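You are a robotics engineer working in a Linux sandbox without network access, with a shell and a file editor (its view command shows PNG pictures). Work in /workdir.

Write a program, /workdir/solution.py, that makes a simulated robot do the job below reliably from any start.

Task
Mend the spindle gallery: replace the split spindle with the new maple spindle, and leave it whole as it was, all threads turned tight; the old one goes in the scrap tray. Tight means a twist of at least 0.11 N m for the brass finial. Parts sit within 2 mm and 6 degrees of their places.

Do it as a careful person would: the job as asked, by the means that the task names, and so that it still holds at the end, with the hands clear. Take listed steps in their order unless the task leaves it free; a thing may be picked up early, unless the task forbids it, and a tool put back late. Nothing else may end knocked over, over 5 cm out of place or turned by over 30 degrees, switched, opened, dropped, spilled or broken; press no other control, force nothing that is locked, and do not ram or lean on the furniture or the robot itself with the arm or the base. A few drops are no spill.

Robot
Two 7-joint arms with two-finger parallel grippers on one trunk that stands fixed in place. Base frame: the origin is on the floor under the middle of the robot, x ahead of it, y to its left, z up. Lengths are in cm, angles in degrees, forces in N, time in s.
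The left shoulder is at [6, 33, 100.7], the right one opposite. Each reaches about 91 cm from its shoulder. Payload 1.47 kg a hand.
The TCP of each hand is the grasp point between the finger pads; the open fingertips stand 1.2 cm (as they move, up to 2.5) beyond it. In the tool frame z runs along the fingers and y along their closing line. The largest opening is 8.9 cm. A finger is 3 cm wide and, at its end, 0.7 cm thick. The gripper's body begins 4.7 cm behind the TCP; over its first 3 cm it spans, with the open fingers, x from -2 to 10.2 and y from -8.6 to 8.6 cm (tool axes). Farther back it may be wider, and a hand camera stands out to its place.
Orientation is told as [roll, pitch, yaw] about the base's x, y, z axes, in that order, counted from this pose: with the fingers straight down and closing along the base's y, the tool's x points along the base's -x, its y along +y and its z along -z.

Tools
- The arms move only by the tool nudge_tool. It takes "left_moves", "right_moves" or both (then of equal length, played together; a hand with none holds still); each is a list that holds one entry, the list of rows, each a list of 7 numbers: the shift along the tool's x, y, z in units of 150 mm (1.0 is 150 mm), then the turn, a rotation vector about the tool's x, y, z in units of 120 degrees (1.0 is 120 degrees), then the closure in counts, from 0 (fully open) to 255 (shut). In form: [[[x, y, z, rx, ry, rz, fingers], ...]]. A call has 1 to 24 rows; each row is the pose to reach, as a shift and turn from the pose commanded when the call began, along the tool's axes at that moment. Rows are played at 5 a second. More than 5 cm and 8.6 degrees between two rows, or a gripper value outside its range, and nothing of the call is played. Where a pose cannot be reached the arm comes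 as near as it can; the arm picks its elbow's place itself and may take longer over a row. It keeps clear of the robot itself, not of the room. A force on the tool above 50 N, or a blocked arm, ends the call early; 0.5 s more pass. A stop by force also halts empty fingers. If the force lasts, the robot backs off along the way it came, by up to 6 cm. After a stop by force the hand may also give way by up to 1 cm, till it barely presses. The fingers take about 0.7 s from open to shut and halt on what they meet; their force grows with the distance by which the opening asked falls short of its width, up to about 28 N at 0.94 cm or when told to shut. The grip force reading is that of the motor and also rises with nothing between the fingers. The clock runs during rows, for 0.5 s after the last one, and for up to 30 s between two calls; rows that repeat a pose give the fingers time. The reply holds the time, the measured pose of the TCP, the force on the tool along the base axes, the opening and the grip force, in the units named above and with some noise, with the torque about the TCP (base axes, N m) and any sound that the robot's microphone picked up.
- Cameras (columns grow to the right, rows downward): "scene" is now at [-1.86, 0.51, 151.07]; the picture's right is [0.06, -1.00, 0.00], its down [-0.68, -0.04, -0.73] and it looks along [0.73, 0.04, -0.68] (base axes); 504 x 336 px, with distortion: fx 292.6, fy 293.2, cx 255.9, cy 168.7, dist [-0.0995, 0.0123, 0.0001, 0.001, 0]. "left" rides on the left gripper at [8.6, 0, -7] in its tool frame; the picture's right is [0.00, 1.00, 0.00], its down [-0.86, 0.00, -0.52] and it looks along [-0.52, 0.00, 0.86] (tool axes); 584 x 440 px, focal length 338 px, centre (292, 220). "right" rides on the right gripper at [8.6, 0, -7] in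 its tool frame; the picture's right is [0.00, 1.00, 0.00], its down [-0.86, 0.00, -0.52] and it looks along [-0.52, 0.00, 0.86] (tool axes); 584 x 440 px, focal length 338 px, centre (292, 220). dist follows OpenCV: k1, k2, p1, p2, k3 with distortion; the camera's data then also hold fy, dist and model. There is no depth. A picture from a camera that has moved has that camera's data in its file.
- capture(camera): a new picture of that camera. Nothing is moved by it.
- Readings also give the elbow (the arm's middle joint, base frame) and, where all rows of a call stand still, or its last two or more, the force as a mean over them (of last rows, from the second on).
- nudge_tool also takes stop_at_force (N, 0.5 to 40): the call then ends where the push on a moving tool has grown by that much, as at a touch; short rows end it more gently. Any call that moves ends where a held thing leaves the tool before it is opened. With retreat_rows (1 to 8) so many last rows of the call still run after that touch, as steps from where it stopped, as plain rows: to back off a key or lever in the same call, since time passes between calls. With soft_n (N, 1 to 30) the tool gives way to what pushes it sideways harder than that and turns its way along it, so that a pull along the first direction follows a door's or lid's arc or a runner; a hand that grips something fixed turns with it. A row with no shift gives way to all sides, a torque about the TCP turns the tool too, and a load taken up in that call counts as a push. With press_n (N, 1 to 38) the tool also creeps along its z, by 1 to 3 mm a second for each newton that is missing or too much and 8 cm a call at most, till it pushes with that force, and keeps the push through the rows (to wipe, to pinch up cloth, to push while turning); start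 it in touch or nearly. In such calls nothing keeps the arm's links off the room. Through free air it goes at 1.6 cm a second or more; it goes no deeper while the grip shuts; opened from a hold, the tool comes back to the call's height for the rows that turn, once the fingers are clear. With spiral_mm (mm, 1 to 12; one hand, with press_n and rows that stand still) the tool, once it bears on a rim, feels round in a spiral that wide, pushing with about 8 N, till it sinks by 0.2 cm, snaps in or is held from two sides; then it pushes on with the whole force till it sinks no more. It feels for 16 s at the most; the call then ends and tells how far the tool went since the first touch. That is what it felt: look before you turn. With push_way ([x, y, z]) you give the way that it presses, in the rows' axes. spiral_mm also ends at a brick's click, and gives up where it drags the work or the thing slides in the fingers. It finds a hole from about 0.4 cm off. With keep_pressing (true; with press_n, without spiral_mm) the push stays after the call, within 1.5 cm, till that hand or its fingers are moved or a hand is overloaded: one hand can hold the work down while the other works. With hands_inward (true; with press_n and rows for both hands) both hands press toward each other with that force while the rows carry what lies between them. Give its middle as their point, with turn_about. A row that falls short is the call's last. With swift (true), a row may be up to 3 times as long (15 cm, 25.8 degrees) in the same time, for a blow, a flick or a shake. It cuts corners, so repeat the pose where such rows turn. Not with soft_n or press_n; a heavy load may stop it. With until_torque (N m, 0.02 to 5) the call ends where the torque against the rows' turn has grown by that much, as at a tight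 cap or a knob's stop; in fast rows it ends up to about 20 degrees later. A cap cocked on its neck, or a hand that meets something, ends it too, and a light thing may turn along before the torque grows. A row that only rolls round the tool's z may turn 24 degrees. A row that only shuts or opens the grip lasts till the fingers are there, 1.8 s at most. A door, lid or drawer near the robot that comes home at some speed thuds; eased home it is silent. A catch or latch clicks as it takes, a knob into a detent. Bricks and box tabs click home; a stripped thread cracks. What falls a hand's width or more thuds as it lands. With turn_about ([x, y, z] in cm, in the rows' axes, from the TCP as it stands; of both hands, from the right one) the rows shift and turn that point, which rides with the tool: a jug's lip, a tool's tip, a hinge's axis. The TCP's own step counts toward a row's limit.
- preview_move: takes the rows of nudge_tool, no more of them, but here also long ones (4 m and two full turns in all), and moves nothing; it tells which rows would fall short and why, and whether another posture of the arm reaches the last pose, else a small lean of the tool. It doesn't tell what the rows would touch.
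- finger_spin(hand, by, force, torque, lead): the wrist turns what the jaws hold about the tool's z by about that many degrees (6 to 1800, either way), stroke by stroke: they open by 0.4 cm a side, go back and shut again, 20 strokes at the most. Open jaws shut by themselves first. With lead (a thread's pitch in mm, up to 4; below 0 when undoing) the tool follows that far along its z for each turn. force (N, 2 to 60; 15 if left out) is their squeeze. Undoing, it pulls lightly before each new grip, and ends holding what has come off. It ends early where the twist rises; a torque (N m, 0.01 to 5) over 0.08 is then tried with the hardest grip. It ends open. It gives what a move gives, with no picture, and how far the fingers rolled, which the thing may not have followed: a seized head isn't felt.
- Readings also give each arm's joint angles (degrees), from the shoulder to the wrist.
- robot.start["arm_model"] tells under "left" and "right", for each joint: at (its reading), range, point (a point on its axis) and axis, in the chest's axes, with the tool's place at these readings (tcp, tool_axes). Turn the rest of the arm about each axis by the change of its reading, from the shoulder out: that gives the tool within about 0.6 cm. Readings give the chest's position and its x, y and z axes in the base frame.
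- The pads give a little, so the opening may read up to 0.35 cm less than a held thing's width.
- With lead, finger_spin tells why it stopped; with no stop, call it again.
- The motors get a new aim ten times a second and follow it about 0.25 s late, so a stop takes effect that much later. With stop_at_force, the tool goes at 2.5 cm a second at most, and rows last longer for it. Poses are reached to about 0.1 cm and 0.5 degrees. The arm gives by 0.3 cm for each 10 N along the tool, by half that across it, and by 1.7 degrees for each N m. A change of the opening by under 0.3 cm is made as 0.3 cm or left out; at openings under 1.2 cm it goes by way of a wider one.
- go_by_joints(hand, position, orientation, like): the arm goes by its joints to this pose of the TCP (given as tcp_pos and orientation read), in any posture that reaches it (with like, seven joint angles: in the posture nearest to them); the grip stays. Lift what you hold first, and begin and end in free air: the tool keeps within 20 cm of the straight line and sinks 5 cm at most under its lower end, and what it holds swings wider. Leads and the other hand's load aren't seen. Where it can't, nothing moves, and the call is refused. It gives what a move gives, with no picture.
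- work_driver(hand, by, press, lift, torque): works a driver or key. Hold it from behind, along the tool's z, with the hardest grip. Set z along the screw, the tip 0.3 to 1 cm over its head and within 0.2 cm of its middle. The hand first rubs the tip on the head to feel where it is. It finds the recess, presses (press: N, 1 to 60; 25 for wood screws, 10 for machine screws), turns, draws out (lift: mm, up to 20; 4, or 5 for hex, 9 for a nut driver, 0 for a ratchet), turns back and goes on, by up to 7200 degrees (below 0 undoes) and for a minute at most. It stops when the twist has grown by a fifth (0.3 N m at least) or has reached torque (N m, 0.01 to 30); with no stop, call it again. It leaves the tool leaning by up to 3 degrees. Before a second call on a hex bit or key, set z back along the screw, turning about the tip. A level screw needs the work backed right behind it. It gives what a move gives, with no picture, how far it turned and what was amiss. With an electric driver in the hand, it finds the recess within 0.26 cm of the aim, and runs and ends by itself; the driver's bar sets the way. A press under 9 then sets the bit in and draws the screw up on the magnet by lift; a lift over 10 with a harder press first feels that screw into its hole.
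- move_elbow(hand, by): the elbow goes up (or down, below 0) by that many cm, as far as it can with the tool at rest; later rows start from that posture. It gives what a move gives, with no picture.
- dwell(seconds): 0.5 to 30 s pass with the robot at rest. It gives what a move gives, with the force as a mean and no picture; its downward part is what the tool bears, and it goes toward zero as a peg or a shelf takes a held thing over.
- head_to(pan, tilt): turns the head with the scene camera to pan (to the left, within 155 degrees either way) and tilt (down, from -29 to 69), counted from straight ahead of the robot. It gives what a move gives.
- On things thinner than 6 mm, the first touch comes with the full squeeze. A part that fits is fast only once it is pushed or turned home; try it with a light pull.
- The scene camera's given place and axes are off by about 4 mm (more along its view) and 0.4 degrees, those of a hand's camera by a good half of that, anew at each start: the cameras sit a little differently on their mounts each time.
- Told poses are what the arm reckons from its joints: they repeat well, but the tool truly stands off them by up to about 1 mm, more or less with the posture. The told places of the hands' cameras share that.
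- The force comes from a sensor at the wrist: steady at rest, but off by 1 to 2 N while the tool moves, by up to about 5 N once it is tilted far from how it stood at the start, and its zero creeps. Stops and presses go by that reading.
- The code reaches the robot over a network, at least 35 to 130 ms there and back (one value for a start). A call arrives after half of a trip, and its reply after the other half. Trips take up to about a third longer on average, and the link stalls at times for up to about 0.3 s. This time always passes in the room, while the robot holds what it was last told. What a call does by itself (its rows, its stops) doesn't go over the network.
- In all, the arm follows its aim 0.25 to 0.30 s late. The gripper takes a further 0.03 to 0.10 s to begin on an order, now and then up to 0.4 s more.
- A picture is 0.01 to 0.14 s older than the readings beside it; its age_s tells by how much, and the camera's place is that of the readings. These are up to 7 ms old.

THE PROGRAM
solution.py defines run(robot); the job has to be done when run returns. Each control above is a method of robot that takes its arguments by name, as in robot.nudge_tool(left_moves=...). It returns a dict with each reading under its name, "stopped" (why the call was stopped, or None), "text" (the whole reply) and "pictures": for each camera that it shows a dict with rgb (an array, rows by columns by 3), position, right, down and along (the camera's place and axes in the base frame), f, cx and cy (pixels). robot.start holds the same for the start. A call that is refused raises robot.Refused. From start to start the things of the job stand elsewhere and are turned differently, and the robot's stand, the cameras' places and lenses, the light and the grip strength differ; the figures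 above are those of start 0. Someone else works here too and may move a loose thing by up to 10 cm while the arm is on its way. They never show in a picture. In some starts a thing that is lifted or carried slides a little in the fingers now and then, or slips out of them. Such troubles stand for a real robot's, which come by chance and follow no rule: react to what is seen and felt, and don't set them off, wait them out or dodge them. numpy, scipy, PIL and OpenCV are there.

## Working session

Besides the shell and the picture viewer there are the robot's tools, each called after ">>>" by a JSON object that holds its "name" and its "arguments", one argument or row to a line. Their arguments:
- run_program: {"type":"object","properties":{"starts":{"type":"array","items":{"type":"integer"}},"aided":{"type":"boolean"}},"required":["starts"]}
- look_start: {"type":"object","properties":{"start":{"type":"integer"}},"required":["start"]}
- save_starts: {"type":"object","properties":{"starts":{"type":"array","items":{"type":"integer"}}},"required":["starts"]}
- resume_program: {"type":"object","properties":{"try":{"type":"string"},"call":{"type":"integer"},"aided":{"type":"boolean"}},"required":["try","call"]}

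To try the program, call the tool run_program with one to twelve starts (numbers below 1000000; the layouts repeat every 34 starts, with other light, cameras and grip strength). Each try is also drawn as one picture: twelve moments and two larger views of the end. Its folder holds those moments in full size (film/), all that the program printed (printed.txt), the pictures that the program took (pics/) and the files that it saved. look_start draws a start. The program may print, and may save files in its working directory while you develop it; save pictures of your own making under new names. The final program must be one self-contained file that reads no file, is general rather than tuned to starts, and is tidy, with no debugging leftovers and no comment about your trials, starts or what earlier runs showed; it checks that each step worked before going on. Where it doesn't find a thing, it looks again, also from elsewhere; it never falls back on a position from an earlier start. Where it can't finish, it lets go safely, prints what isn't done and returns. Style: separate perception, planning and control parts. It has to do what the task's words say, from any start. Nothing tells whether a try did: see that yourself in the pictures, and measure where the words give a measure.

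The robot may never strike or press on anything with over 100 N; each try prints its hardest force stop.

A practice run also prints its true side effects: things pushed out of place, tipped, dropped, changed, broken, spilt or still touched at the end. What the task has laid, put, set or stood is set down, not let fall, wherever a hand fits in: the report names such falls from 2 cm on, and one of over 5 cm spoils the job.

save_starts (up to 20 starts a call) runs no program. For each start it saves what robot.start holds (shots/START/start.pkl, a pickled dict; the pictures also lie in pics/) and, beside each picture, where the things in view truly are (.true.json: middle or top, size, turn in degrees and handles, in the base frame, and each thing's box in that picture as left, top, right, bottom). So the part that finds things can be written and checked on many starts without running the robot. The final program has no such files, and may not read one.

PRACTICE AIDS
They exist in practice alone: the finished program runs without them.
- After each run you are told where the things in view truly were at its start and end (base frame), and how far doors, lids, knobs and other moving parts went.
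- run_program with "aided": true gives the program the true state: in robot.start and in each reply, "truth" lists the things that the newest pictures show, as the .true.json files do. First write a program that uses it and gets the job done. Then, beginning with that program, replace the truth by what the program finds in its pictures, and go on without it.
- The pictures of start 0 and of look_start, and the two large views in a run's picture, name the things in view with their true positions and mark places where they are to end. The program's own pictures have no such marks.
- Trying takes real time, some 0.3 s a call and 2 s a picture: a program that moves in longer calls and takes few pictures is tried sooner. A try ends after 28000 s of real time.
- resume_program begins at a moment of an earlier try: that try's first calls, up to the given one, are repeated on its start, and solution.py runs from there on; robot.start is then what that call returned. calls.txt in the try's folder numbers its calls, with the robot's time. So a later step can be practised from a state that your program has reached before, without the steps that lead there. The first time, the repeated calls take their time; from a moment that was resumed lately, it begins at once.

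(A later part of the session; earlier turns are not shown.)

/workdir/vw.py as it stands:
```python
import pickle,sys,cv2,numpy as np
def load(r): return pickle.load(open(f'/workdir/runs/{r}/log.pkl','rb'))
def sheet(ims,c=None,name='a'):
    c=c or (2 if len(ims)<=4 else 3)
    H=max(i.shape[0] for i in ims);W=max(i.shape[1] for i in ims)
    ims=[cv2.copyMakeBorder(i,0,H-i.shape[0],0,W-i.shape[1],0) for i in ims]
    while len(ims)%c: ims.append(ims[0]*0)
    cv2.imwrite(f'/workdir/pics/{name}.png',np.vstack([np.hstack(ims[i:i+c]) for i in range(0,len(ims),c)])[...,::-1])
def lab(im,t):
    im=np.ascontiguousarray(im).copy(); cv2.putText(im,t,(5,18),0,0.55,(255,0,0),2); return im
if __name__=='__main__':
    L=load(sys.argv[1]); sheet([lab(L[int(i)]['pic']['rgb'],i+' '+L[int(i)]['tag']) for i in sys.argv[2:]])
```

```bash
cd /workdir && cat src/plan.py
```

```text
# --------------------------------------------------------------------------------------
# Planning
# --------------------------------------------------------------------------------------

SHOULDERS = {"left": np.array([6.0, 33.0, 100.7]), "right": np.array([6.0, -33.0, 100.7])}
WRIST_LENGTH, WRIST_OFFSET, ARM_REACH, WRIST_SWING = 24.68, 7.6, 63.3, 165
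LEANS, LEAN_RANGE = (0, 10, 15, 20, 25, 40, 50, 62, -25, -40), (-46, 66)
HEADROOM = 1.5          # under a load that is carried
PORCH = 8.0             # how far in front of the gallery a load is brought round


def free_yaw(side, point):
    """The yaw at which the wrist is in the middle of its range."""
    return 180 + bearing(point - SHOULDERS[side])


def nearest_first(point):
    return sorted(SHOULDERS, key=lambda side: np.linalg.norm(point - SHOULDERS[side]))


def stretch(side, pose):
    wrist = pose.p - WRIST_LENGTH * pose.R[:, 2] - SHOULDERS[side]
    along = wrist @ pose.R[:, 2]
    return np.hypot(along, np.linalg.norm(wrist - along * pose.R[:, 2]) - WRIST_OFFSET)


def reachable(side, *poses):
    return all(stretch(side, pose) <= ARM_REACH and abs(pose.yaw - free_yaw(side, pose.p)) < WRIST_SWING
               and LEAN_RANGE[0] <= pose.lean <= LEAN_RANGE[1] for pose in poses)


def within_reach(side, pose):
    """`pose`, drawn toward the shoulder as far as need be."""
    for _ in range(200):
        if stretch(side, pose) < ARM_REACH:
            break
        pose = pose.shifted(0.25 * unit((SHOULDERS[side] - pose.p) * [1, 1, 0]))
    return pose


def home(side):
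    point = np.array([42, np.copysign(45, SHOULDERS[side][1]), 110])
    return Pose(point, free_yaw(side, point))


def lookout(side, spot, lean=31):
    """A pose from which the hand's camera has `spot` in the middle of its picture."""
    return within_reach(side, Pose.placing(LENS + 36 * SIGHT, spot, free_yaw(side, spot), lean))


def in_front(world, pose):
    return pose.shifted(world.base.R[:, 1] * max(0, PORCH - world.base.local(pose.p)[1]))


class Room:
    """What a hand and its load have to keep clear of."""

    def __init__(self, world, *without):
        clouds = [(body, body.cloud()) for body in world.bodies(*without)]
        self.things = [(body, cloud, cloud.min(axis=0), cloud.max(axis=0)) for body, cloud in clouds]
        self.bench = world.bench

    def clears(self, body, margin):
        """Whether `body` stays `margin` away from all things."""
        points = body.cloud()
        for thing, cloud, low, high in self.things:
            if (points.min(axis=0) < high + margin).all() and (points.max(axis=0) > low - margin).all():
                if thing.holds(points[points[:, 2] < high[2] + margin], margin).any() \
                        or body.holds(cloud, margin).any():
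                    return False
        return True

    def admits(self, bodies, poses, margin):
        """Whether `bodies`, which ride with the tool, stay clear of the bench and all things in `poses`."""
        moved = [body.riding(pose) for pose in poses for body in bodies]
        return all(body.cloud()[:, 2].min() > self.bench + margin and self.clears(body, margin) for body in moved)


def routes(world, side, start, goal, width, hold):
    """Free ways from `start` to `goal`, up, across and down again, the lowest first."""
    room, bodies = Room(world), [hand_shape(width), *([hold] if hold else [])]

    def free(way, margin):
        poses = [pose for one, other in zip(way, way[1:]) for pose in one.steps(other, 1.5, 6)]
        return all(stretch(side, pose) < ARM_REACH + 0.3 for pose in poses) and room.admits(bodies, poses, margin)

    for z in np.arange(max(start.p[2], goal.p[2]), 125):
        first, last = (within_reach(side, pose.at_height(z)) for pose in (start, goal))
        if room.admits(bodies, [first, last], HEADROOM - 0.4):
            for across in ([first, last], [first, in_front(world, first), in_front(world, last), last]):
                if free(across, HEADROOM - 0.4) and free([start, first], 0) and free([last, goal], 0):
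                    yield [*across, goal]


def pad_point(lean, depth):
    """The point of the pads that lies `depth` above their lowest corner, and well inside them."""
    sin, cos = abs(np.sin(np.radians(lean))), np.cos(np.radians(lean))
    inset = min(PAD_HALF, depth * (1 - 0.55 * cos) / max(sin, 1e-6))
    return np.array([np.sign(lean) * (inset - PAD_HALF), 0, TIP - (depth - inset * sin) / cos])


def pinched(body, kind, tool):
    """How `body` lies in the tool's axes once the fingers have shut on it."""
    hold = body.within(tool)
    across = max((k for k in range(3) if k != kind.axis), key=lambda k: abs(hold.R[1, k]))
    R = np.zeros((3, 3))
    R[:, kind.axis], R[1, across] = unit(hold.R[:, kind.axis] * [1, 0, 1]), np.copysign(1, hold.R[1, across])
    third = 3 - kind.axis - across
    R[:, third] = np.cross(R[:, third - 2], R[:, third - 1])
    return hold.at(hold.p * [1, 0, 1], R)


def thickness(hold):
    return float(np.ptp(hold.cloud()[:, 1]))


def pose_for(hold, kind, target, yaw):
    """The pose near `yaw` in which a part that is held as `hold` comes nearest to `target`."""
    if kind is RAILS:
        yaw += wrap(bearing(target.R @ hold.R[1]) - 90 - yaw)
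    elif not standing(target, kind):
        yaw += wrap(bearing(target.R[:, 2]) - yaw, 180)
    wanted, held = target.R[:, kind.axis] @ Pose(target.p, yaw).R, hold.R[:, kind.axis]
    return Pose.placing(hold.p, target.p, yaw, wrap(bearing(wanted[::-2]) - bearing(held[::-2])))


def rise_over(body, pose):
    """How far the tool has to rise from `pose` for its open fingers to be well above `body`."""
    cloud = body.cloud()
    top = cloud[np.linalg.norm((cloud - pose.p)[:, :2], axis=1) < 6, 2].max(initial=0)
    return max(3.0, top + 1.2 - fingers(3.0).riding(pose).cloud()[:, 2].min())


def yaws_for(world, side, kind, body):
    """The yaws that are worth a try at `body`, each with its cost."""
    along, middle = bearing(world.base.R[:, 0]), free_yaw(side, body.p)
    liked = along + 180 * ((side == "left") != (kind is RAILS))
    if not standing(body, kind):
        yaws = bearing(body.R[:, kind.axis]) + np.array([0, 180])
    elif kind is RAILS:
        yaws = bearing(body.R[:, 1]) + np.arange(0, 360, 90)
    else:
        yaws = along + np.arange(0, 360, 15)
    return [(abs(yaw - liked) / 90, yaw) for yaw in middle + wrap(yaws - middle)]


class Grasp(NamedTuple):
    """A pose of a hand about a part, and how far its fingers may open there."""
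    side: str
    pose: Pose
    opening: float


def with_room(room, side, pose, hold):
    """The grasp at `pose`, if the open fingers can come there from above and leave again."""
    rise = rise_over(hold.riding(pose), pose)
    if reachable(side, pose, pose.raised(rise)):
        for opening in thickness(hold) + np.array([2.0, 1.0]):
            if room.admits([hand_shape(opening)], [pose, *pose.steps(pose.raised(rise), 1.5, 6)], 0.1):
                return Grasp(side, pose, opening)
    return None


class Turning(NamedTuple):
    """How a finial is turned on its stud: about `centre`, by `span` a stroke, to both sides of `pose`."""
    side: str
    centre: np.ndarray
    pose: Pose
    span: float

    def at(self, angle, height):
        return self.pose.swung(self.centre, angle).raised(height)

    def about(self, point):
        """The same about the vertical through `point`."""
        shift = (point - self.centre) * [1, 1, 0]
        return self._replace(centre=self.centre + shift, pose=self.pose.shifted(shift))

    def arc(self, start, end, first_height, last_height, pace=20.0):
        """The rows of a stroke. Only a pure roll of the tool may go at the full pace."""
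        rows = int(np.ceil(max(abs(end - start) / min(pace, 7.5 if self.pose.lean else pace), 1)))
        return [self.at(*row) for row in np.linspace((start, first_height), (end, last_height), rows + 1)[1:]]


def on_stud(world, finial):
    return standing(finial.body, FINIALS) and np.linalg.norm(finial.body.p - finial.seat.riding(world.base).p) < 1.3


def plan_turning(world, finial):
    centre, along = finial.seat.riding(world.base).p, bearing(world.base.R[:, 0])
    for (lean, span), side in product(((0, 240), (10, 120), (15, 120), (15, 90), (20, 90), (25, 90)),
                                      nearest_first(centre)):
        yaw = free_yaw(side, centre) + wrap(along - free_yaw(side, centre), 15)
        pose = Pose.placing(pad_point(lean, FINIALS.depth), centre, yaw, lean)
        if reachable(side, pose.raised(5), *(pose.swung(centre, k * span / 2).raised(2.5) for k in (-1, 1))):
            return Turning(side, centre, pose, span)
    raise Trouble(f"the {finial.name} is out of reach")


class Goal:
    """Where a part is to be set down: as any of `targets`, the best first."""
    sink = 0.0

    def __init__(self, world, part):
        self.world, self.part = world, part

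    def suits(self, side, pose, hold):
        return True

    def placement(self, room, side, hold):
        """The best target for the part as it is held, with the grasp that it is let go in, or None."""
        kind, options = self.part.kind, []
        for rank, target in enumerate(self.targets()):
            for cost, yaw in yaws_for(self.world, side, kind, target):
                pose = pose_for(hold, kind, target, yaw)
                if abs(wrap(pose.yaw - yaw)) < 20 and reachable(side, pose) and self.suits(side, pose, hold) \
                        and (kind is not RAILS or abs((target.R @ hold.R[1])[2]) < 0.1):
                    options.append((cost + rank, target, pose))
        for _, target, pose in sorted(options, key=lambda option: option[0]):
            grasp = with_room(room, side, pose, hold)
            if grasp and reachable(side, pose.raised(self.sink + HEADROOM)):
                return target, grasp
        return None


class Bench(Goal):
    """A free place on the bench in front of the gallery, for a part with any of the `axes` (the gallery's)."""

    def __init__(self, world, part, axes):
        super().__init__(world, part)
        self.axes, self.found = axes, None

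    def targets(self):
        if self.found is None:
            world, room, options = self.world, Room(self.world, self.part.body), []
            for x, y, R in product(range(-16, 29, 2), (11.5, 9.5), self.axes):
                body = resting(self.part.kind.shape, world.base.R @ R, 0)
                body = body.at(body.p + world.base.point((x, y, 0)))
                if room.clears(body, 2.5):
                    options.append((abs(x - self.part.parking) - y + 30 * world.clutter(body), body))
            self.found = [body for _, body in sorted(options, key=lambda option: option[0])[:16]]
        return self.found

    def reached(self):
        body, local = self.part.body, self.part.body.within(self.world.base)
        return 7.5 < local.p[1] < 16 and body.cloud()[:, 2].min() < self.world.bench + 0.4 \
            and any(local.R[2] @ R[2] > 0.99 for R in self.axes)


class Tray(Goal):
    """The scrap tray, in which a spindle is laid as flat as the hand can."""

    def targets(self):
        tray, found = self.world.tray, []
        for slope, aside, way, end in product((90, 75, 62), (0, 10, -10, 25, -25), (0, 180), (0, 180)):
            R = tray.R @ turn("z", aside + way)
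            body = resting(SPINDLE, R @ turn("y", slope) @ turn("x", end), tray.p[2] + TRAY_FLOOR)
            found.append(body.at(body.p + tray.p * [1, 1, 0] - R[:, 0] * 4.4 * (1 - np.sin(np.radians(slope)))))
        return found

    def reached(self):
        return bool((np.abs(self.world.tray.local(self.part.body.cloud())) < [7.5, 4.5, 3]).all())


class Seat(Goal):
    """The part's own place in the gallery."""

    def __init__(self, world, part):
        super().__init__(world, part)
        self.sink = part.kind.sink
        self.turning = plan_turning(world, part) if part.kind is FINIALS else None

    def targets(self):
        seat = self.part.seat.riding(self.world.base)
        if self.turning:
            return [seat]
        return [seat, seat.at(seat.p, seat.R @ turn("z" if self.part.kind is RAILS else "x", 180))]

    def suits(self, side, pose, hold):
        if self.turning:
            start = self.turning.pose.yaw + self.turning.span / 2
            return side == self.turning.side and abs(pose.yaw - start) < 7 \
                and abs(pose.lean - self.turning.pose.lean) < 12
        return self.part.kind is not RAILS or np.linalg.norm(hold.p) < 8

    def reached(self):
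        body, axis = self.part.body, self.part.kind.axis
        return (self.part.tight or not self.turning) and any(
            np.linalg.norm(body.p - seat.p) < 0.4 and body.R[:, axis] @ seat.R[:, axis] > 0.995
            and body.R[2] @ seat.R[2] > 0.995 for seat in self.targets())


def parking(world, part):
    """On the bench, the way up that the part has in the gallery."""
    return Bench(world, part, [np.eye(3), turn("z", 180)] if part.kind is RAILS else [np.eye(3)])


def stopovers(world, part):
    """Places to set a part down and take it anew, where no single grasp brings it to its goal."""
    if part.kind is RAILS:
        on_end = [turn("z", yaw) @ turn("y", way) for yaw in (0, 180, 90, 270) for way in (90, -90)]
        as_it_lies = [turn("z", yaw) @ turn("x", roll) for yaw in (0, 180) for roll in (90, 180, 270)]
        return [parking(world, part), Bench(world, part, on_end), Bench(world, part, as_it_lies)]
    if part.kind is FINIALS:
        return [parking(world, part), Bench(world, part, [turn("z", yaw) @ LYING for yaw in (0, 180)])]
    return [Bench(world, part, [turn("z", yaw) @ turn("y", slope) for yaw in (0, 180) for slope in slopes])
            for slopes in ((90,), (62, 118))]


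def plan_grasp(world, goal, at_work, failed):
    """The best grasp of the goal's part that can also bring it there, or None."""
    part, room = goal.part, Room(world)
    body, kind, targets = part.body, part.kind, goal.targets()
    axis, cloud, options = body.R[:, kind.axis], body.cloud(), []
    for side in SHOULDERS if targets else ():
        far = sum(np.linalg.norm(point - SHOULDERS[side]) for point in (body.p, targets[0].p)) / 30
        for (cost, yaw), lean in product(yaws_for(world, side, kind, body), LEANS):
            ahead = np.copysign(1, axis @ Pose(body.p, yaw).R[:, 0])
            for rank, along in enumerate([kind.neck] if standing(body, kind) else kind.spots):
                if standing(body, kind):
                    point, depth = body.p + axis * np.sign(axis[2]) * along, kind.depth
                else:
                    point = body.p + axis * ahead * along
                    depth = point[2] - cloud[np.abs((cloud - point) @ axis) < 1, 2].min() - 0.18
                options.append((far + cost + rank / 3 + abs(lean - kind.lean) / 20 + 0.5 * (side != at_work),
                                side, Pose.placing(pad_point(lean, depth), point, yaw, lean)))
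    placeable = {}
    for _, side, pose in sorted(options, key=lambda option: option[0]):
        if reachable(side, pose) and not any(side == grasp.side and np.allclose(pose.R, grasp.pose.R, atol=0.3)
                                             for grasp in failed):
            hold = pinched(body, kind, pose)
            key = (side, *hold.p.round(1), *(hold.R if kind is RAILS else hold.R[:, 2]).round(1).flat)
            if key not in placeable:
                placeable[key] = goal.placement(Room(world, body), side, hold)
            grasp = placeable[key] and with_room(room, side, pose, hold)
            if grasp:
                return grasp
    return None
```

```bash
cd /workdir && cat src/control.py src/log.py
```

```text
# --------------------------------------------------------------------------------------
# Control
# --------------------------------------------------------------------------------------

SHUT, WIDEST, MAX_ROWS = 255, 8.6, 24
HOME_JOINTS = [-18.0, 15.0, 0.0, 100.0, 0.0, 65.0, 0.0]


class Hand:
    """One arm with its gripper. `pose` is the pose that it was last sent to."""

    def __init__(self, robot, side):
        self.robot, self.side, self.reply, self.closure = robot, side, robot.start, 0
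        self.take_measured_pose()

    def read(self, name):
        return np.array(self.reply[f"{self.side}_{name}"], float)

    @property
    def width(self):
        return float(self.read("width"))

    @property
    def tool(self):
        """The fingers as they are measured to stand."""
        R = Rotation.from_euler("xyz", self.read("orientation"), degrees=True).as_matrix() @ FINGERS_DOWN
        return fingers(round(self.width, 1)).at(self.read("tcp_pos"), R)

    def take_measured_pose(self):
        tool = self.origin = self.tool
        middle = free_yaw(self.side, tool.p)
        self.pose = Pose(tool.p, middle + wrap(bearing(tool.R[:, 1]) - 90 - middle),
                         np.degrees(np.arctan2(tool.R[2, 0], -tool.R[2, 2])))

    def moves(self, poses):
        """`poses` as the rows of a call."""
        rows, before = [], np.zeros(3)
        for pose in poses:
            angles = Rotation.from_matrix(self.origin.R.T @ pose.R).as_rotvec(degrees=True)
            before = min(angles, angles - 360 * unit(angles), key=lambda way: np.linalg.norm(way - before))
            rows.append([*((pose.p - self.origin.p) @ self.origin.R / 15).tolist(), *(before / 120).tolist(),
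                         self.closure])
        return {f"{self.side}_moves": [rows]}

    def can_follow(self, way):
        poses = [pose for one, other in zip([self.pose, *way], way) for pose in one.steps(other, 15, 30)]
        poses = poses[::-1][::len(poses) // MAX_ROWS + 1][::-1]
        return "fall short" not in self.robot.preview_move(**self.moves(poses))["text"]

    def play(self, poses, **options):
        """Go through `poses`, one a row. False where the twist that `until_torque` asks for ends it."""
        for first in range(0, len(poses), MAX_ROWS):
            rows = poses[first:first + MAX_ROWS]
            self.reply = self.robot.nudge_tool(**self.moves(rows), **options)
            self.pose = self.origin = rows[-1]
            if self.reply["stopped"]:
                self.take_measured_pose()
                if "until_torque" in options and "torque" in self.reply["stopped"]:
                    return False
                raise Mishap(self.reply["stopped"].split(";")[0])
        return True

    def line(self, goal, step=3.0, **options):
        """Go straight to `goal`, gently at both ends, and check that the tool has come there."""
        poses = self.pose.steps(goal, step, 7.5)
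        if len(poses) > 2:
            poses = [self.pose.toward(poses[0], 0.4), *poses[:-1], poses[-2].toward(goal, 0.7), goal]
        self.play(poses, **options)
        if np.linalg.norm(self.tool.p - goal.p) > 0.7 or np.abs(self.tool.R - goal.R).max() > 0.06:
            self.take_measured_pose()
            raise Mishap("the arm fell short")

    def settle(self, goal, **options):
        """Go to `goal` in free air, and take out what the arm reads itself to be off."""
        self.line(goal, **options)
        for _ in range(4):
            if (np.abs(self.tool.p - goal.p) < [0.055, 0.055, 0.1]).all() and np.abs(self.tool.R - goal.R).max() < 0.005:
                break
            self.origin = self.tool
            self.play([goal])

    def unfold(self, goal):
        """Go to `goal` by the joints, into the posture with the elbow up."""
        angles = Rotation.from_matrix(goal.R @ FINGERS_DOWN).as_euler("xyz", degrees=True)
        self.reply = self.robot.go_by_joints(hand=self.side, position=goal.p.tolist(),
                                             orientation=angles.tolist(), like=HOME_JOINTS)
        self.wrench()
        self.take_measured_pose()

    def open(self, width):
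        closure = int(np.clip(round((WIDEST - width) * 30.4), 0, SHUT))
        if closure != self.closure:
            self.closure = closure
            self.play([self.pose])

    def shut(self):
        self.closure = SHUT
        self.play([self.pose])

    def wrench(self):
        """The force and the torque on the tool at rest, in one row."""
        self.reply = self.robot.dwell(seconds=0.5)
        return np.r_[self.read("mean force"), self.read("wrist_torque")]

    def creep(self, by, limit, zero, step=0.1):
        """Step up or down. False where the force against that grows beyond `limit`."""
        for pose in self.pose.steps(self.pose.raised(by), step, 1):
            self.play([pose])
            against = -np.sign(by)
            if against * (self.read("ft_force")[2] - zero[2]) > limit and against * (self.wrench() - zero)[2] > limit:
                return False
        return True

    def feel_down(self, by, limit):
        """Step down, giving way to what pushes sideways, till the load is borne or caught at one end."""
        zero, start, borne = self.wrench(), self.pose, 0
        force, torque = np.zeros((2, 3))
        while self.pose.p[2] > start.p[2] - by and borne < 4:
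            step, twist = np.zeros(3), 0.0
            if np.hypot(*force[:2]) > 1.2 and np.hypot(*(self.pose.p - start.p)[:2]) < 0.3:
                step = 0.05 * unit(force * [1, 1, 0])
            if abs(torque[2]) > 0.15 and abs(self.pose.yaw - start.yaw) < 1.5:
                twist = np.copysign(0.3, torque[2])
            if force[2] > limit or abs(torque @ self.pose.R[:, 1]) > 0.15:
                borne += 1
                if not step.any() and not twist:
                    break
            else:
                step[2] = -0.1
            self.play([self.pose.shifted(step).swung(self.pose.p, twist)])
            force, torque = np.split(self.wrench() - zero, 2)


class Arms:
    """Both hands with the cameras. One hand is at work at a time; `hold` is how its `load` lies in it."""

    def __init__(self, robot):
        self.robot = robot
        self.hands = {side: Hand(robot, side) for side in SHOULDERS}
        self.cameras = {name: Camera() for name in ("scene", *SHOULDERS)}
        self.hand = self.hands["left"]
        self.world = self.load = self.hold = None

    def use(self, side):
        if side != self.hand.side:
            self.travel(home(self.hand.side))
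            self.hand = self.hands[side]
        return self.hand

    def travel(self, goal):
        """Bring the hand and its load to `goal` by the lowest free way; the last descent stops at a touch."""
        hand = self.hand
        for way in islice(routes(self.world, hand.side, hand.pose, goal, hand.width, self.hold), 0, 12, 2):
            if hand.can_follow(way):
                break
        else:
            raise Blocked("no free way for the hand")
        for pose in way:
            if np.linalg.norm(pose.p - hand.pose.p) > 0.01 or not np.allclose(pose.R, hand.pose.R, atol=0.001):
                low = pose.p[2] < min(hand.pose.p[2] - 1, self.world.bench + FINIAL_SEAT)
                hand.line(pose, 2.0 if self.load else 3.0, **({"stop_at_force": 6} if low else {}))

    def look(self):
        side = self.hand.side
        return View(self.robot.capture(camera=side)["pictures"][side], self.cameras[side], self.hand.tool)

    def look_at(self, spot, side=None, lean=31):
        """A view of `spot` from above, by the hand at work unless that is too far away."""
        side = side or self.hand.side
        if np.linalg.norm((spot - SHOULDERS[side])[:2]) > 80:
            side = nearest_first(spot)[0]
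        self.use(side)
        self.travel(lookout(side, spot, lean))
        self.hand.open(WIDEST)
        return self.look()

    def look_from_head(self, direction=None):
        if direction:
            self.robot.head_to(pan=direction[0], tilt=direction[1])
        return View(self.robot.capture(camera="scene")["pictures"]["scene"], self.cameras["scene"])

    def holding(self):
        return self.load is not None and abs(self.hand.width - thickness(self.hold)) < 0.45

    def pinch(self, part, hold):
        """Shut the fingers on `part` and check them by their opening."""
        self.hand.shut()
        self.load, self.hold, part.state = part, hold, "held"
        if not self.holding():
            raise Mishap(f"the fingers did not close on the {part.name}")

    def check_hold(self):
        """See how the load lies in the fingers now. Gives the view."""
        view = self.look()
        if not self.holding():
            raise Mishap(f"the {self.load.name} is not in the fingers")
        seen = see_hold(view, self.world, self.load, self.hand.tool, self.hold)
        if seen:
            self.hold = pinched(seen.riding(self.hand.pose), self.load.kind, self.hand.pose)
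        return view

    def let_go(self, opening, state):
        """Open the fingers and take the hand up from the part."""
        hand, part = self.hand, self.load
        part.body, part.state = self.hold.riding(hand.tool), state
        self.load = self.hold = None
        hand.open(opening)
        hand.line(within_reach(hand.side, hand.pose.raised(rise_over(part.body, hand.pose))), 1.5)

    def recover(self):
        """After a mishap, bring the hand into free air. What it cannot lift freely, it lets go."""
        hand = self.hand
        zero = hand.wrench()
        if self.holding() and hand.creep(self.load.kind.sink + 0.5, 3, zero, 0.3):
            return
        if self.load:
            self.let_go(hand.width + 1.0, "lost")
        else:
            if hand.closure == SHUT:
                hand.open(hand.width + 1.0)
            hand.line(within_reach(hand.side, hand.pose.raised(5)), stop_at_force=10)


# ---- development only ----
import pickle, sys, time, traceback
np.set_printoptions(precision=2, suppress=True, linewidth=200)
LOG, TRACE, STATE = [], open('trace.txt', 'w'), {'t': 0, 'n': 0, 'truth': []}
def tr(*a): print('%4d %4.0f' % (STATE['n'], STATE['t']), *a, file=TRACE); TRACE.flush()
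class Spy:
    def __init__(s, r): s.r, s.start, s.Refused = r, r.start, r.Refused
    def __getattr__(s, name):
        f = getattr(s.r, name)
        def call(**kw):
            r = f(**kw); STATE['n'] += 1; STATE['t'] = r.get('time_s', STATE['t'])
            if name == 'capture': STATE['truth'] = r.get('truth', [])
            for l in r['text'].split('\n'):
                if 'sound' in l or 'heard' in l or 'thud' in l or 'crack' in l: tr('SOUND', l)
            if r.get('stopped'): tr('STOP', r['stopped'][:90])
            if name == 'preview_move' and 'short' in r['text']: tr('PREVIEW', r['text'][:150])
            return r
        return call
NAMES = {'rail': 'gallery rail', 'left finial': 'brass finial', 'right finial': 'brass finial', 'new spindle': 'new maple spindle'}
def err(part, body):
    if body is None: return None
    c = [t for t in STATE['truth'] if t['name'] == NAMES.get(part.name, part.name) and 'centre' in t]
    if not c: return 'at %s' % body.p
    p = body.p + (0.12 * body.R[:, 2] if part.kind is FINIALS else 0)
    t = min(c, key=lambda t: np.linalg.norm(p - t['centre']))
    return 'err %s tilt %.0f/%s' % (p - t['centre'], np.degrees(np.arccos(np.clip(body.R[2, 2], -1, 1))), t['tilt'])
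def ps(p): return '%s y%.0f l%.1f' % (p.p, p.yaw, p.lean)
def wrapf(owner, name, after=None, before=None):
    f = owner[name] if isinstance(owner, dict) else getattr(owner, name)
    def g(*a, **k):
        if before: before(*a, **k)
        r = f(*a, **k)
        if after: after(r, *a, **k)
        return r
    owner.__setitem__(name, g) if isinstance(owner, dict) else setattr(owner, name, g)
def pr(b): return None if b is None else (b.p, b.R)
def keep(view, job, *a, **k):
    w = job.world; pic = dict(view.picture); pic['rgb'] = cv2.imencode('.png', pic['rgb'])[1]
    tag = '/'.join(f.name for f in traceback.extract_stack()[-7:-2] if f.name not in ('g', 'call', '<lambda>', '<listcomp>', 'run', 'real_run'))
    cam = 'scene' if 'dist' in pic and np.any(pic['dist']) else job.hand.side
    LOG.append(dict(tag=tag, n=STATE['n'], cam=cam, pic=pic, truth=STATE['truth'], tool=pr(job.hand.tool), width=job.hand.width, hold=pr(job.hold), load=job.load and job.load.name,
        mount=job.cameras[cam].mount.copy(), cast=job.cameras[cam].cast,
        world=w and dict(base=pr(w.base), tray=pr(w.tray), holder=pr(w.holder), parts=[(p.name, p.state, pr(p.body), p.seat.p) for p in w.parts])))
    tr('  pic', len(LOG) - 1, tag)
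G_ = globals()
wrapf(Arms, 'look', keep); wrapf(Arms, 'look_from_head', keep)
wrapf(G_, 'match_part', lambda r, v, w, part, b, s: tr('  match', part.name, 'mark %.2f moved' % r[1], r[0].p - b.p, err(part, r[0])) if sys._getframe(2).f_code.co_name == 'sight' else None)
wrapf(G_, 'see_hold', lambda r, v, w, part, tool, hold: tr('  hold', part.name, r and (r.p - hold.p), err(part, (r or hold).riding(tool))))
wrapf(G_, 'seek_part', lambda r, v, w, part, rad: tr('  seek', part.name, rad, r and r.p, err(part, r)))
wrapf(G_, 'calibrate', lambda r, v, w, c: tr('  cal', r, c.mount, w.base.p, '%.2f' % bearing(w.base.R[:, 0])))
wrapf(G_, 'see_seat', lambda r, v, w, part, l: tr('  seat', r.p, 'base', w.base.p, '%.2f' % bearing(w.base.R[:, 0])))
wrapf(G_, 'plan_grasp', lambda r, w, goal, *a: tr('grasp', goal.part.name, type(goal).__name__, r and (r.side, ps(r.pose), round(r.opening, 1))))
wrapf(Job, 'bring', before=lambda s, part, goal: tr('BRING', part.name, goal.__name__, part.state))
wrapf(Job, 'set_down', before=lambda s, goal, t, g: tr('set_down', t.p, ps(g.pose)))
wrapf(Job, 'insert', before=lambda s, goal, t, g: tr('insert', t.p, ps(g.pose)))
wrapf(Job, 'thread_takes', lambda r, s, z: tr('  thread takes', r))
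wrapf(Job, 'note', before=lambda s, part, m: tr('MISHAP', part.name, m, ps(s.hand.pose), s.hand.width))
wrapf(Arms, 'let_go', before=lambda s, o, st: tr('  let go', s.hold.riding(s.hand.tool).p, st))
_feel = Hand.feel_down
def feel(s, by, limit):
    z0, p0, rows, w = s.wrench(), s.pose, [], s.wrench
    def wr():
        r = w(); rows.append(np.r_[s.pose.p - p0.p, s.pose.yaw - p0.yaw, r - z0]); return r
    s.wrench = wr
    try: _feel(s, by, limit)
    finally: del s.wrench
    for r in rows:
        if np.abs(r[4:7]).max() > 0.8 or np.abs(r[7:]).max() > 0.08 or r is rows[-1]: tr('     ', r)
Hand.feel_down = feel
real_run = run
def run(robot):
    t = time.process_time()
    try: real_run(Spy(robot))
    finally:
        tr('cpu %.0f' % (time.process_time() - t)); pickle.dump(LOG, open('log.pkl', 'wb'))
```

```bash
cd /workdir && cat src/job.py; cat an.py rp.py ed.py
```

```text
# --------------------------------------------------------------------------------------
# The job
# --------------------------------------------------------------------------------------

TRIES = 14
TIGHT = 0.12            # the twist that a finial has to stand, a little over what is asked
THREAD_ANGLE = 360 * THREAD / PITCH
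SEARCH_OFFSETS = [np.zeros(3), np.zeros(3)] + [turn("z", 135 * k) @ [0.13 + 0.01 * k, 0, 0] for k in range(8)]


class Job(Arms):

    def steps(self):
        """The steps of the job, each as its name and what does it."""
        def move(parts, goal):
            return lambda: [self.bring(part, goal) for part in parts(self.world)]

        return [("find the gallery, the new spindle and the tray", self.survey),
                ("take off the finials", move(lambda world: world.finials, parking)),
                ("take off the rail", move(lambda world: [world.rail], parking)),
                ("lay the split spindle in the tray", move(lambda world: [world.split], Tray)),
                ("set in the new spindle", self.fill_row),
                ("put the rail back", move(lambda world: [world.rail], Seat)),
                ("screw both finials on tight", move(lambda world: world.finials[::-1], Seat)),
                ("check the whole", self.inspect)]

    # Finding things

    def survey(self):
        for hand in self.hands.values():
            hand.unfold(home(hand.side))
        world = self.world = World(self.spot_gallery())
        views = self.study("left", world.finials[1]) + self.study("right", world.finials[0])
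        spare = None
        for x, y in ((0, 16), (-26, 10), (26, 10), (0, -4), (-26, -4), (26, -4), (None, None)):
            world.tray = world.tray or find_tray(views, world)
            spare = spare or find_spare(views, world)
            split = find_split(views, world)
            if world.tray and spare and split:
                world.add_spare(spare, split)
                world.chart = Map(views, bare, world.base.p, (36, 52), 0.5, world.bodies())
                return
            if x is not None:
                views.append(self.look_at(world.base.point((x, y, 0))))
        raise Trouble("the tray, the new spindle or the split one is not to be seen")

    def spot_gallery(self):
        """The gallery's base as the head sees it, or failing that a hand."""
        def views():
            for direction in (None, (0, 45), (25, 45), (-25, 45)):
                yield self.look_from_head(direction)
            for side, hand in self.hands.items():
                self.hand = hand
                hand.line(lookout(side, np.array([52, SHOULDERS[side][1] / 3, BENCH_HEIGHT + 8])))
                view = self.look()
                hand.line(home(side))
                yield view

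        for view in views():
            base = find_gallery([view], (62, 0), (32, 55), range(0, 180, 6), BENCH_HEIGHT)
            if base:
                return base
        raise Trouble("the gallery is not to be seen")

    def study(self, side, finial):
        """Look at one end of the gallery with one hand, and learn how its camera sits. Gives the views."""
        world, overviews = self.world, []
        for y in (13, 6, 18):
            overviews.append(self.look_at(world.base.point((finial.seat.p[0], y, 0)), side))
            yaws = bearing(world.base.R[:, 0]) + np.arange(-4, 5, 2)
            base = find_gallery(overviews[-1:], world.base.p, (20, 25), yaws, world.bench)
            if base and not any(camera.mount.any() for camera in self.cameras.values()):
                world.move_base(base)
            views, above = list(overviews), finial.body.p + UP * 5.8
            for angle in (90, 0, -90):
                self.travel(within_reach(side, Pose(above, free_yaw(side, above) + angle)))
                views.append(self.look())
            if calibrate(views, world, self.cameras[side]):
                return views
        raise Trouble(f"the {side} hand's camera does not make out the gallery")

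    def find(self, part):
        """Look for a lost part: first about where it was last, then all over the bench."""
        world, views = self.world, []
        x, y, _ = world.base.local(part.body.p)
        for radius, spots in ((14, [(x - 5, max(y, 8)), (x + 5, max(y, 8) + 4)]),
                              (24, [(x - 12, -2), (x + 12, -2)]),
                              (60, [(-26, 12), (0, 14), (26, 12), (26, -8), (-26, -8)])):
            views += [self.look_at(world.base.point((*spot, 0))) for spot in spots]
            body = seek_part(views, world, part, radius)
            if body:
                part.body, part.state = body, "loose"
                return
        raise Trouble(f"the {part.name} is not to be found")

    def sight(self, part, views):
        """Check that a part is about where it should be, and note just where."""
        body, mark = match_part(views, self.world, part, part.body, 0.4)
        if mark < 0.35:
            part.state = "lost"
            raise Mishap(f"the {part.name} is not where it was")
        if part.state == "loose":
            part.body = body

    # Moving parts

    def bring(self, part, goal_for):
        """Bring a part to its goal, whatever has to be found, set down or taken anew on the way."""
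        blocked, grasp, failures = [], None, 0
        for _ in range(TRIES):
            try:
                if part.state == "lost":
                    self.find(part)
                goal, grasp = goal_for(self.world, part), None
                if part.state != "held" and goal.reached():
                    if isinstance(goal, Seat):
                        self.world.seat(part)
                    return
                goals = [goal, *stopovers(self.world, part)]
                if part.kind is FINIALS and part.state != "held" and on_stud(self.world, part):
                    self.unscrew(part)
                elif part.state != "held":
                    grasp = next(filter(None, (plan_grasp(self.world, goal, self.hand.side, blocked)
                                               for goal in goals)), None)
                    self.take(part, grasp)
                    grasp = None
                self.put(goals if failures < 2 else goals[1:])
                failures = 0
            except Mishap as mishap:
                self.note(part, mishap)
                failures = failures + 1 if self.holding() else 0
                if isinstance(mishap, Blocked) and grasp:
                    blocked.append(grasp)
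                self.back_off()
        raise Trouble(f"the {part.name} could not be brought to its place")

    def note(self, part, mishap):
        print(f"With the {part.name}: {mishap}. Trying again.")

    def back_off(self):
        for _ in range(3):
            try:
                return self.recover()
            except Mishap:
                continue
        raise Trouble("the hand does not come free")

    def approach(self, part, grasp):
        """Bring the open fingers about a part, looking at it on the way. Gives how it will be held."""
        hand, pose = self.use(grasp.side), grasp.pose
        hold = pinched(part.body, part.kind, pose)
        hand.open(grasp.opening)
        self.travel(pose.raised(rise_over(part.body, pose)))
        for height in (None, 0.0):
            view = self.look()
            if part.state == "seated":
                see_base([view], self.world)
            else:
                self.sight(part, [view])
            target = part.body
            pose = pose_for(hold, part.kind, target, pose.yaw)
            if height is None:
                hand.line(pose.at_height(hand.pose.p[2]))
                try:
                    hand.settle(pose, stop_at_force=5)
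                except Mishap:
                    part.state = "lost"
                    raise
                if part.state == "seated":
                    break
            else:
                hand.settle(pose)
        return hold

    def take(self, part, grasp):
        if grasp is None:
            raise Trouble(f"the {part.name} cannot be taken where it lies")
        hold = self.approach(part, grasp)
        zero = self.hand.wrench()
        self.pinch(part, hold)
        if not self.hand.creep(part.kind.sink + 0.1, 3, zero, 0.25):
            raise Mishap("it sticks")
        self.hand.line(self.hand.pose.raised(HEADROOM - 0.1), 1.0)

    def put(self, goals):
        """Bring the load to the first of `goals` that it can come to as it is held."""
        self.check_hold()
        room = Room(self.world)
        for goal in goals:
            placement = goal.placement(room, self.hand.side, self.hold)
            if placement:
                return self.insert(goal, *placement) if isinstance(goal, Seat) else self.set_down(goal, *placement)
        raise Trouble(f"there is no place for the {self.load.name}")

    def hover(self, target, grasp, height):
        """Bring the load to `height` over `target`. Gives the pose in which it would be there."""
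        pose = pose_for(self.hold, self.load.kind, target, grasp.pose.yaw)
        if abs(pose.lean - grasp.pose.lean) > 10:
            raise Mishap("it has turned in the fingers")
        self.travel(pose.raised(height))
        return pose

    def set_down(self, goal, target, grasp):
        hand, part = self.hand, self.load
        self.hover(target, grasp, HEADROOM + 0.5)
        self.check_hold()
        self.hover(target, grasp, HEADROOM)
        if hand.creep(-HEADROOM - 0.6, 1.5, hand.wrench(), 0.15):
            raise Mishap("nothing bears it there")
        if part.kind is SPINDLES:       # it may fall flat and roll
            self.let_go(grasp.opening, "lost")
        else:
            self.let_go(grasp.opening, "loose")
            self.sight(part, [self.look()])

    def insert(self, goal, target, grasp):
        """Feel the load into its seat, a little to another side each time that it does not go in."""
        hand, part, world = self.hand, self.load, self.world
        for count, offset in enumerate(SEARCH_OFFSETS):
            if part.kind is SPINDLES and count % 3 < 2 - bool(count // 3):
                self.travel(in_front(world, grasp.pose.raised(goal.sink + HEADROOM)))
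                self.check_hold()
            self.hover(target, grasp, goal.sink + HEADROOM)
            view = self.look() if part.kind is SPINDLES else self.check_hold()
            seat = target.at(see_seat(view, world, part, self.hold.riding(hand.tool)).p)
            seat = seat.at(seat.p, turn("z", wrap(bearing(world.base.R[:, 0]) - bearing(seat.R[:, 0]), 180)) @ seat.R)
            pose = pose_for(self.hold, part.kind, seat, grasp.pose.yaw).shifted(offset)
            hand.settle(pose.raised(goal.sink + 0.8))
            zero = hand.wrench()
            hand.feel_down(goal.sink + 1.3, 2.5)
            above = hand.pose.p[2] - pose.p[2]
            if part.kind is FINIALS and above < goal.sink + 0.2 and self.thread_takes(zero):
                return self.screw_down(part, goal.turning)
            if part.kind is not FINIALS and above < 0.3:
                self.let_go(grasp.opening, "seated")
                world.seat(part)
                return self.sight(part, [self.look()])
            if not hand.creep(goal.sink + 0.3 - above + 0.5, 3, zero, 0.3):
                raise Mishap("it sticks")
        raise Mishap("it does not go in")

    # Turning finials

    def regrip(self, turning, angle, height):
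        """Open the fingers, swing them round the finial to `angle` and shut them again."""
        hand = self.hand
        hand.open(3.7)
        now = hand.pose.yaw - turning.pose.yaw
        if not np.allclose(hand.pose.p, turning.at(now, height).p, atol=0.12):
            hand.line(turning.at(now, height))
        hand.play(turning.arc(now, angle, height, height))
        hand.shut()
        if abs(hand.width - thickness(FINIAL)) > 0.3:
            raise Mishap("the fingers did not close on it")

    def unscrew(self, finial):
        """Turn a finial off its stud; a light pull tells when it is free."""
        turning = plan_turning(self.world, finial)
        height = float(np.clip(finial.body.p[2] - turning.centre[2], 0, THREAD))
        turned = 0 if finial.state == "seated" else THREAD_ANGLE
        finial.body = finial.body.at(turning.centre + UP * height, np.eye(3))
        hold = self.approach(finial, Grasp(turning.side, turning.at(0, height), 4.3))
        hand, half = self.hand, turning.span / 2
        turning = turning.about(finial.body.p)
        finial.state, finial.tight = "lost", False
        zero = hand.wrench()
        for _ in range(int((THREAD_ANGLE + 900) / turning.span)):
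            self.regrip(turning, -half, height)
            risen = min(height + turning.span * PITCH / 360, THREAD + 0.05)
            hand.play(turning.arc(-half, half, height, risen))
            height, turned = risen, turned + turning.span
            if turned >= THREAD_ANGLE:
                self.load, self.hold, finial.state = finial, hold, "held"
                if hand.creep(FINIAL_BORE + 0.5, 2.2, zero):
                    return hand.line(hand.pose.raised(HEADROOM - 0.5))
                hand.line(turning.at(half, height))
                self.load, self.hold, finial.state = None, None, "lost"
        raise Trouble(f"the {finial.name} does not come off")

    def thread_takes(self, zero):
        """Give the held finial a first turn on its stud, and try it with a light pull."""
        hand = self.hand
        first = Turning(hand.side, self.hold.riding(hand.pose).p, hand.pose, 90)
        hand.play(first.arc(0, -90, 0, -0.03))
        start = hand.pose
        if hand.creep(0.6, 2.2, zero):
            return False
        hand.line(start)
        return True

    def screw_down(self, finial, turning):
        """Turn a finial down to the rail, tighten it as hard as the pads can and check the twist."""
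        hand, half = self.hand, turning.span / 2
        turning = turning.about(self.hold.riding(hand.pose).p)
        finial.body, finial.state = finial.seat.riding(self.world.base), "lost"
        self.load = self.hold = None
        for turned in np.arange(90, THREAD_ANGLE + 900, turning.span):
            high, low = np.maximum(THREAD - (turned + np.array([0, turning.span])) * PITCH / 360, 0)
            self.regrip(turning, half, high)
            if not hand.play(turning.arc(half, -half, high, low), **({"until_torque": 0.07} if low < 0.12 else {})):
                break
        for count in range(10):
            self.regrip(turning, 45, 0)
            if not hand.play(turning.arc(45, -45, 0, 0, 4), **({"until_torque": TIGHT} if count >= 4 else {})):
                finial.tight = True
                break
        hand.open(4.3)
        hand.line(turning.at(hand.pose.yaw - turning.pose.yaw, 0))
        hand.play(turning.arc(hand.pose.yaw - turning.pose.yaw, 0, 0, 0))
        hand.line(turning.at(0, 4.4), 1.5)
        self.world.seat(finial)
        self.sight(finial, [self.look()])
        if not finial.tight:
            raise Mishap("it does not come tight")

    # Checks

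    def check(self, parts, views):
        """Mark those of `parts` as lost that do not show in their places."""
        for part in parts:
            try:
                self.sight(part, views)
            except Mishap as mishap:
                self.note(part, mishap)

    def fill_row(self):
        """Set in the new spindle, and any other that is no longer in its socket."""
        world = self.world
        self.bring(world.spare, Seat)
        self.check(world.spindles, [self.look_at(world.base.point((0, 11, 0)))])
        for spindle in world.spindles:
            self.bring(spindle, Seat)

    def inspect(self):
        world = self.world
        views = [self.look_at(world.base.point((x, 12, 0))) for x in STUDS]
        see_base(views, world)
        self.check(world.parts, views)
        self.bring(world.split, Tray)
        for part in world.parts:
            if part.state == "lost":
                self.find(part)
                if not Seat(world, part).reached():
                    raise Trouble(f"the {part.name} is not in its place")

    def stand_down(self):
        """Set down what is still held, and take the hands clear."""
        try:
            if self.load:
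                self.back_off()
            if self.load:
                self.put(stopovers(self.world, self.load))
        except (Trouble, Mishap, self.robot.Refused):
            if self.load:
                self.hand.creep(-self.hand.pose.p[2] + self.world.bench, 1.5, self.hand.wrench(), 0.3)
                self.let_go(self.hand.width + 1.0, "lost")
        if self.world:
            self.travel(home(self.hand.side))


def run(robot):
    job = Job(robot)
    steps = job.steps()
    try:
        while steps:
            steps[0][1]()
            steps.pop(0)
    except (Trouble, Mishap, robot.Refused) as trouble:
        print(f"Stopped: {trouble}. Not done: {'; '.join(name for name, _ in steps)}.")
    else:
        print("The gallery is mended, its finials are tight and the split spindle lies in the tray.")
    try:
        job.stand_down()
    except (Trouble, Mishap, robot.Refused) as trouble:
        print(f"The hand could not be taken back: {trouble}.")
"""an.py RUNPREFIX : short account of the traces"""
import sys,glob,re,numpy as np
for d in sorted(glob.glob('runs/%s*'%sys.argv[1])):
    try: L=open(d+'/trace.txt').read().split('\n')
    except OSError: continue
    print('==',d[5:],L[-2]); ins=0
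    for l in L:
        m=re.search(r'err \[(.*?)\]',l); e=np.abs(np.array(m.group(1).split(),float)) if m else np.zeros(3)
        k=re.search(r'mark ([\d.]+)',l); t=re.search(r'tilt (\d+)/(\d+)',l)
        if 'insert [' in l or 'BRING' in l: ins=0
        if ' seat [' in l: ins+=1
        bad=any(w in l for w in('MISHAP','SOUND','PREVIEW','cal False','takes False','None','DROP')) or ('STOP' in l and 'torque' not in l and 'left the' not in l) or (' seek ' in l and 'split' not in l) \
            or e[:2].max()>0.24 or e[2]>0.35 or (k and float(k.group(1))<0.5) or (t and abs(int(t.group(1))-int(t.group(2)))>3) or (' seat [' in l and ins>1)
        if bad: print(l[:150])
from dev import *
src('geometry','shapes','parts','view','world','plan'); from dev import *
def entry(r,i): return load(r)[i]
def rview(e):
    c=Camera(); c.mount=e['mount'].copy(); c.cast=e['cast']; pic=dict(e['pic']); pic['rgb']=cv2.imdecode(pic['rgb'],1)
    return View(pic,c,None if e['cam']=='scene' else rtool(e))
def rtool(e): return fingers(round(e['width'],1)).at(*e['tool'])
def rworld(e):
    s=e['world']; w=World(BASE.at(*s['base'])); w.tray=s['tray'] and TRAY.at(*s['tray'])
    P=s['parts']
    if len(P)>8: w.add_spare(SPINDLE.at(*P[8][2]),[p for p,q in zip(w.parts,P) if q[0]=='split spindle'][0]); w.holder=HOLDER.at(*s['holder'])
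    for p,q in zip(w.parts,P): p.state=q[1]; p.body=p.kind.shape.at(*q[2])
    w.clutter=lambda b:0
    return w
def part_of(w,name): return [p for p in w.parts if p.name==name][0]
def show(items,name='a'):
    ims=[]
    for e,extra in items:
        v=rview(e); ims.append(lab(draw(v,extra,1) if extra else v.picture['rgb'],'%d %s'%(e['n'],e['tag'][-30:])))
    sheet(ims,name=name)
if __name__=='__main__':
    L=load(sys.argv[1]); show([(L[int(i)],[]) for i in sys.argv[2:]])
def sub(f,a,b):
    f='/workdir/src/'+f+'.py'; s=open(f).read(); assert s.count(a)==1,(f,a,s.count(a)); open(f,'w').write(s.replace(a,b))
def between(f,a,b,new):
    f='/workdir/src/'+f+'.py'; s=open(f).read(); i=s.index(a); j=s.index(b,i+1) if b else len(s); open(f,'w').write(s[:i]+new+s[j:])
```

```bash
cd /workdir && cat dev.py t_plan.py; ls runs | tail -12; cat runs/028*1/trace.txt 2>/dev/null | head -30
```

```text
import pickle,sys,time,cv2,numpy as np
from vw import *
np.set_printoptions(precision=2,suppress=True,linewidth=170)
def src(*names):
    for n in names: exec(compile(open(f'/workdir/src/{n}.py').read(),n,'exec'),globals())
def T(e,name,near=None):
    c=[t for t in e['truth'] if t['name']==name and 'centre' in t]
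    if near is not None: c.sort(key=lambda t:np.linalg.norm(np.array(t['centre'])-near))
    return c[0] if c else None
def draw(v,bodies,zoom=2,crop=None,others=(),col=(0,255,255)):
    im=v.picture['rgb']; x0,y0,x1,y1=crop or (0,0,im.shape[1],im.shape[0])
    M=np.array([[zoom,0,(0.5-x0)*zoom-0.5],[0,zoom,(0.5-y0)*zoom-0.5]],float)
    out=cv2.warpAffine(np.ascontiguousarray(im),M,(int((x1-x0)*zoom),int((y1-y0)*zoom)),flags=cv2.INTER_CUBIC)
    for k,b in enumerate(bodies):
        e=Edges(v,[b],[*others,*bodies[:k],*bodies[k+1:]])
        for p in v.project(b.point(e.local)):
            q=M@[*p,1]; cv2.circle(out,(int(q[0]*16),int(q[1]*16)),16,col,-1,cv2.LINE_AA,4)
    return out
def around(v,p,r):
    c=v.project(np.array(p,float)); return (int(c[0]-r),int(c[1]-r),int(c[0]+r),int(c[1]+r))
RUNS=['021_start1','021_start2','021_start3']+['022_start%d'%k for k in (0,1,3,4,5,6,7,8,9,10,11,12)]
def tool(e): return np.array(e['tcp_pos']), Rotation.from_euler('xyz',e['orientation'],degrees=True).as_matrix()@FINGERS_DOWN
def mkview(e,cam):
    if e['cam']=='scene': return View(e['pic'],cam)
    return View(e['pic'],cam,fingers(round(e['width'],1)).at(*tool(e)))
def gallery(G):
    Z=turn('z',90); g=np.array([G[0],G[1],80.0])
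    P=lambda x,z: g+Z@[x,0,z]
    return dict(plinth=PLINTH.at(g,Z),base=BASE.at(g,Z),rail=RAIL.at(P(0,10.3),Z),f0=FINIAL.at(P(-12.8,12.6),Z),f1=FINIAL.at(P(12.8,12.6),Z),
      **{'s%d'%k:SPINDLE.at(P(x,6.1),Z) for k,x in enumerate(SOCKETS)},holder=HOLDER.at(g+[-3,23.5,0],Z),spare=SPINDLE.at(g+[-3,23.5,5.1],Z),tray=TRAY.at(g+[-3,-24.5,0]))
from dev import *
src('geometry','shapes','parts','view','world','plan'); from dev import *
World.clutter=lambda s,b:0
LAY=[(70,11),(65,-4),(55,11),(65,1),(65,11),(70,16),(60,6),(60,1),(65,6)]
def mk(G):
    g=np.array([*G,80.0]); w=World(BASE.at(g,turn('z',90))); w.tray=TRAY.at(g+[-3,-24.5,0]); w.add_spare(SPINDLE.at(g+[-3,23.5,5.1]),w.spindles[3]); return w
def ps(w,p): return '%s y%.0f l%.0f'%(w.base.local(p.p).round(1),p.yaw,p.lean)
def sim(w,part,goal_for,side='left',verbose=True):
    for k in range(6):
        t=time.time(); goal=goal_for(w,part)
        if goal.reached(): return side
        goals=[goal,*stopovers(w,part)]
        if part.kind is FINIALS and on_stud(w,part):
            tu=plan_turning(w,part); g=Grasp(tu.side,tu.pose,4.3); note='span %d'%tu.span
        else:
            g=next(filter(None,(plan_grasp(w,x,side,[]) for x in goals)),None); note=''
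        if g is None: print('  !!',part.name,'no grasp'); return None
        side=g.side; hold=pinched(part.body,part.kind,g.pose); part.state='held'; room=Room(w)
        for i,x in enumerate(goals):
            pl=x.placement(room,side,hold)
            if pl: break
        else: print('  !!',part.name,'no place'); return None
        a=g.pose.raised(part.kind.sink+HEADROOM); b=pl[1].pose.raised(x.sink+HEADROOM)
        way=next(routes(w,side,a,b,thickness(hold),hold),None)
        if verbose or way is None: print('  ',part.name,side,note,ps(w,g.pose),'o%.1f'%g.opening,'->',i,ps(w,pl[1].pose),'o%.1f'%pl[1].opening,'route',way and (len(way),round(way[0].p[2],1)),'%.1fs'%(time.time()-t))
        part.body=pl[0]; part.state='loose'
        if i==0:
            if goal_for is Seat: part.tight=True; w.seat(part)
            return side
    print('  !! loop'); return None
if __name__=='__main__':
  for G in [LAY[int(k)] for k in sys.argv[1:]] or LAY:
    w=mk(G); print(G); s='right'
    for part,goal in [(w.finials[0],parking),(w.finials[1],parking),(w.rail,parking),(w.split,Tray),(w.spare,Seat),(w.rail,Seat),(w.finials[1],Seat),(w.finials[0],Seat)]:
        s=sim(w,part,goal,s) or s
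022_start9
023_start11
024_start2
024_start6
025_start2
026_start2
027_start2
027_start5
028_start0
028_start1
028_start11
028_start5
   5   10   pic 0 survey/spot_gallery/views
   9   16   pic 1 survey/study/look_at
  13   22   pic 2 <module>/survey/study
  16   26   pic 3 <module>/survey/study
  19   30   pic 4 <module>/survey/study
  19   30   cal False [ 0.34  0.04  0.11  0.17 -0.02  0.05] [65.23 -5.23 80.02] 90.05
  23   36   pic 5 survey/study/look_at
  27   42   pic 6 <module>/survey/study
  30   46   pic 7 <module>/survey/study
  33   50   pic 8 <module>/survey/study
  33   50   cal False [ 0.34  0.03  0.12  0.2  -0.    0.16] [65.23 -5.23 80.02] 90.05
  37   56   pic 9 survey/study/look_at
  41   62   pic 10 <module>/survey/study
  44   66   pic 11 <module>/survey/study
  47   70   pic 12 <module>/survey/study
  47   70   cal False [ 0.35  0.01  0.21  0.19 -0.02  0.16] [65.23 -5.23 80.02] 90.05
  50   78 cpu 5
   5    9   pic 0 survey/spot_gallery/views
   9   14   pic 1 survey/study/look_at
  13   20   pic 2 <module>/survey/study
  16   24   pic 3 <module>/survey/study
  19   28   pic 4 <module>/survey/study
  19   28   cal True [-0.23  0.08 -0.18  0.21 -0.08 -0.02] [54.91 10.85 79.98] 89.93
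  26   40   pic 5 survey/study/look_at
  30   46   pic 6 <module>/survey/study
  33   49   pic 7 <module>/survey/study
  36   53   pic 8 <module>/survey/study
  36   53   cal True [ 0.18 -0.04 -0.09  0.    0.39  0.13] [54.96 11.01 79.86] 89.89
  36   53 BRING right finial parking seated
  41   60   pic 9 bring/unscrew/approach
```

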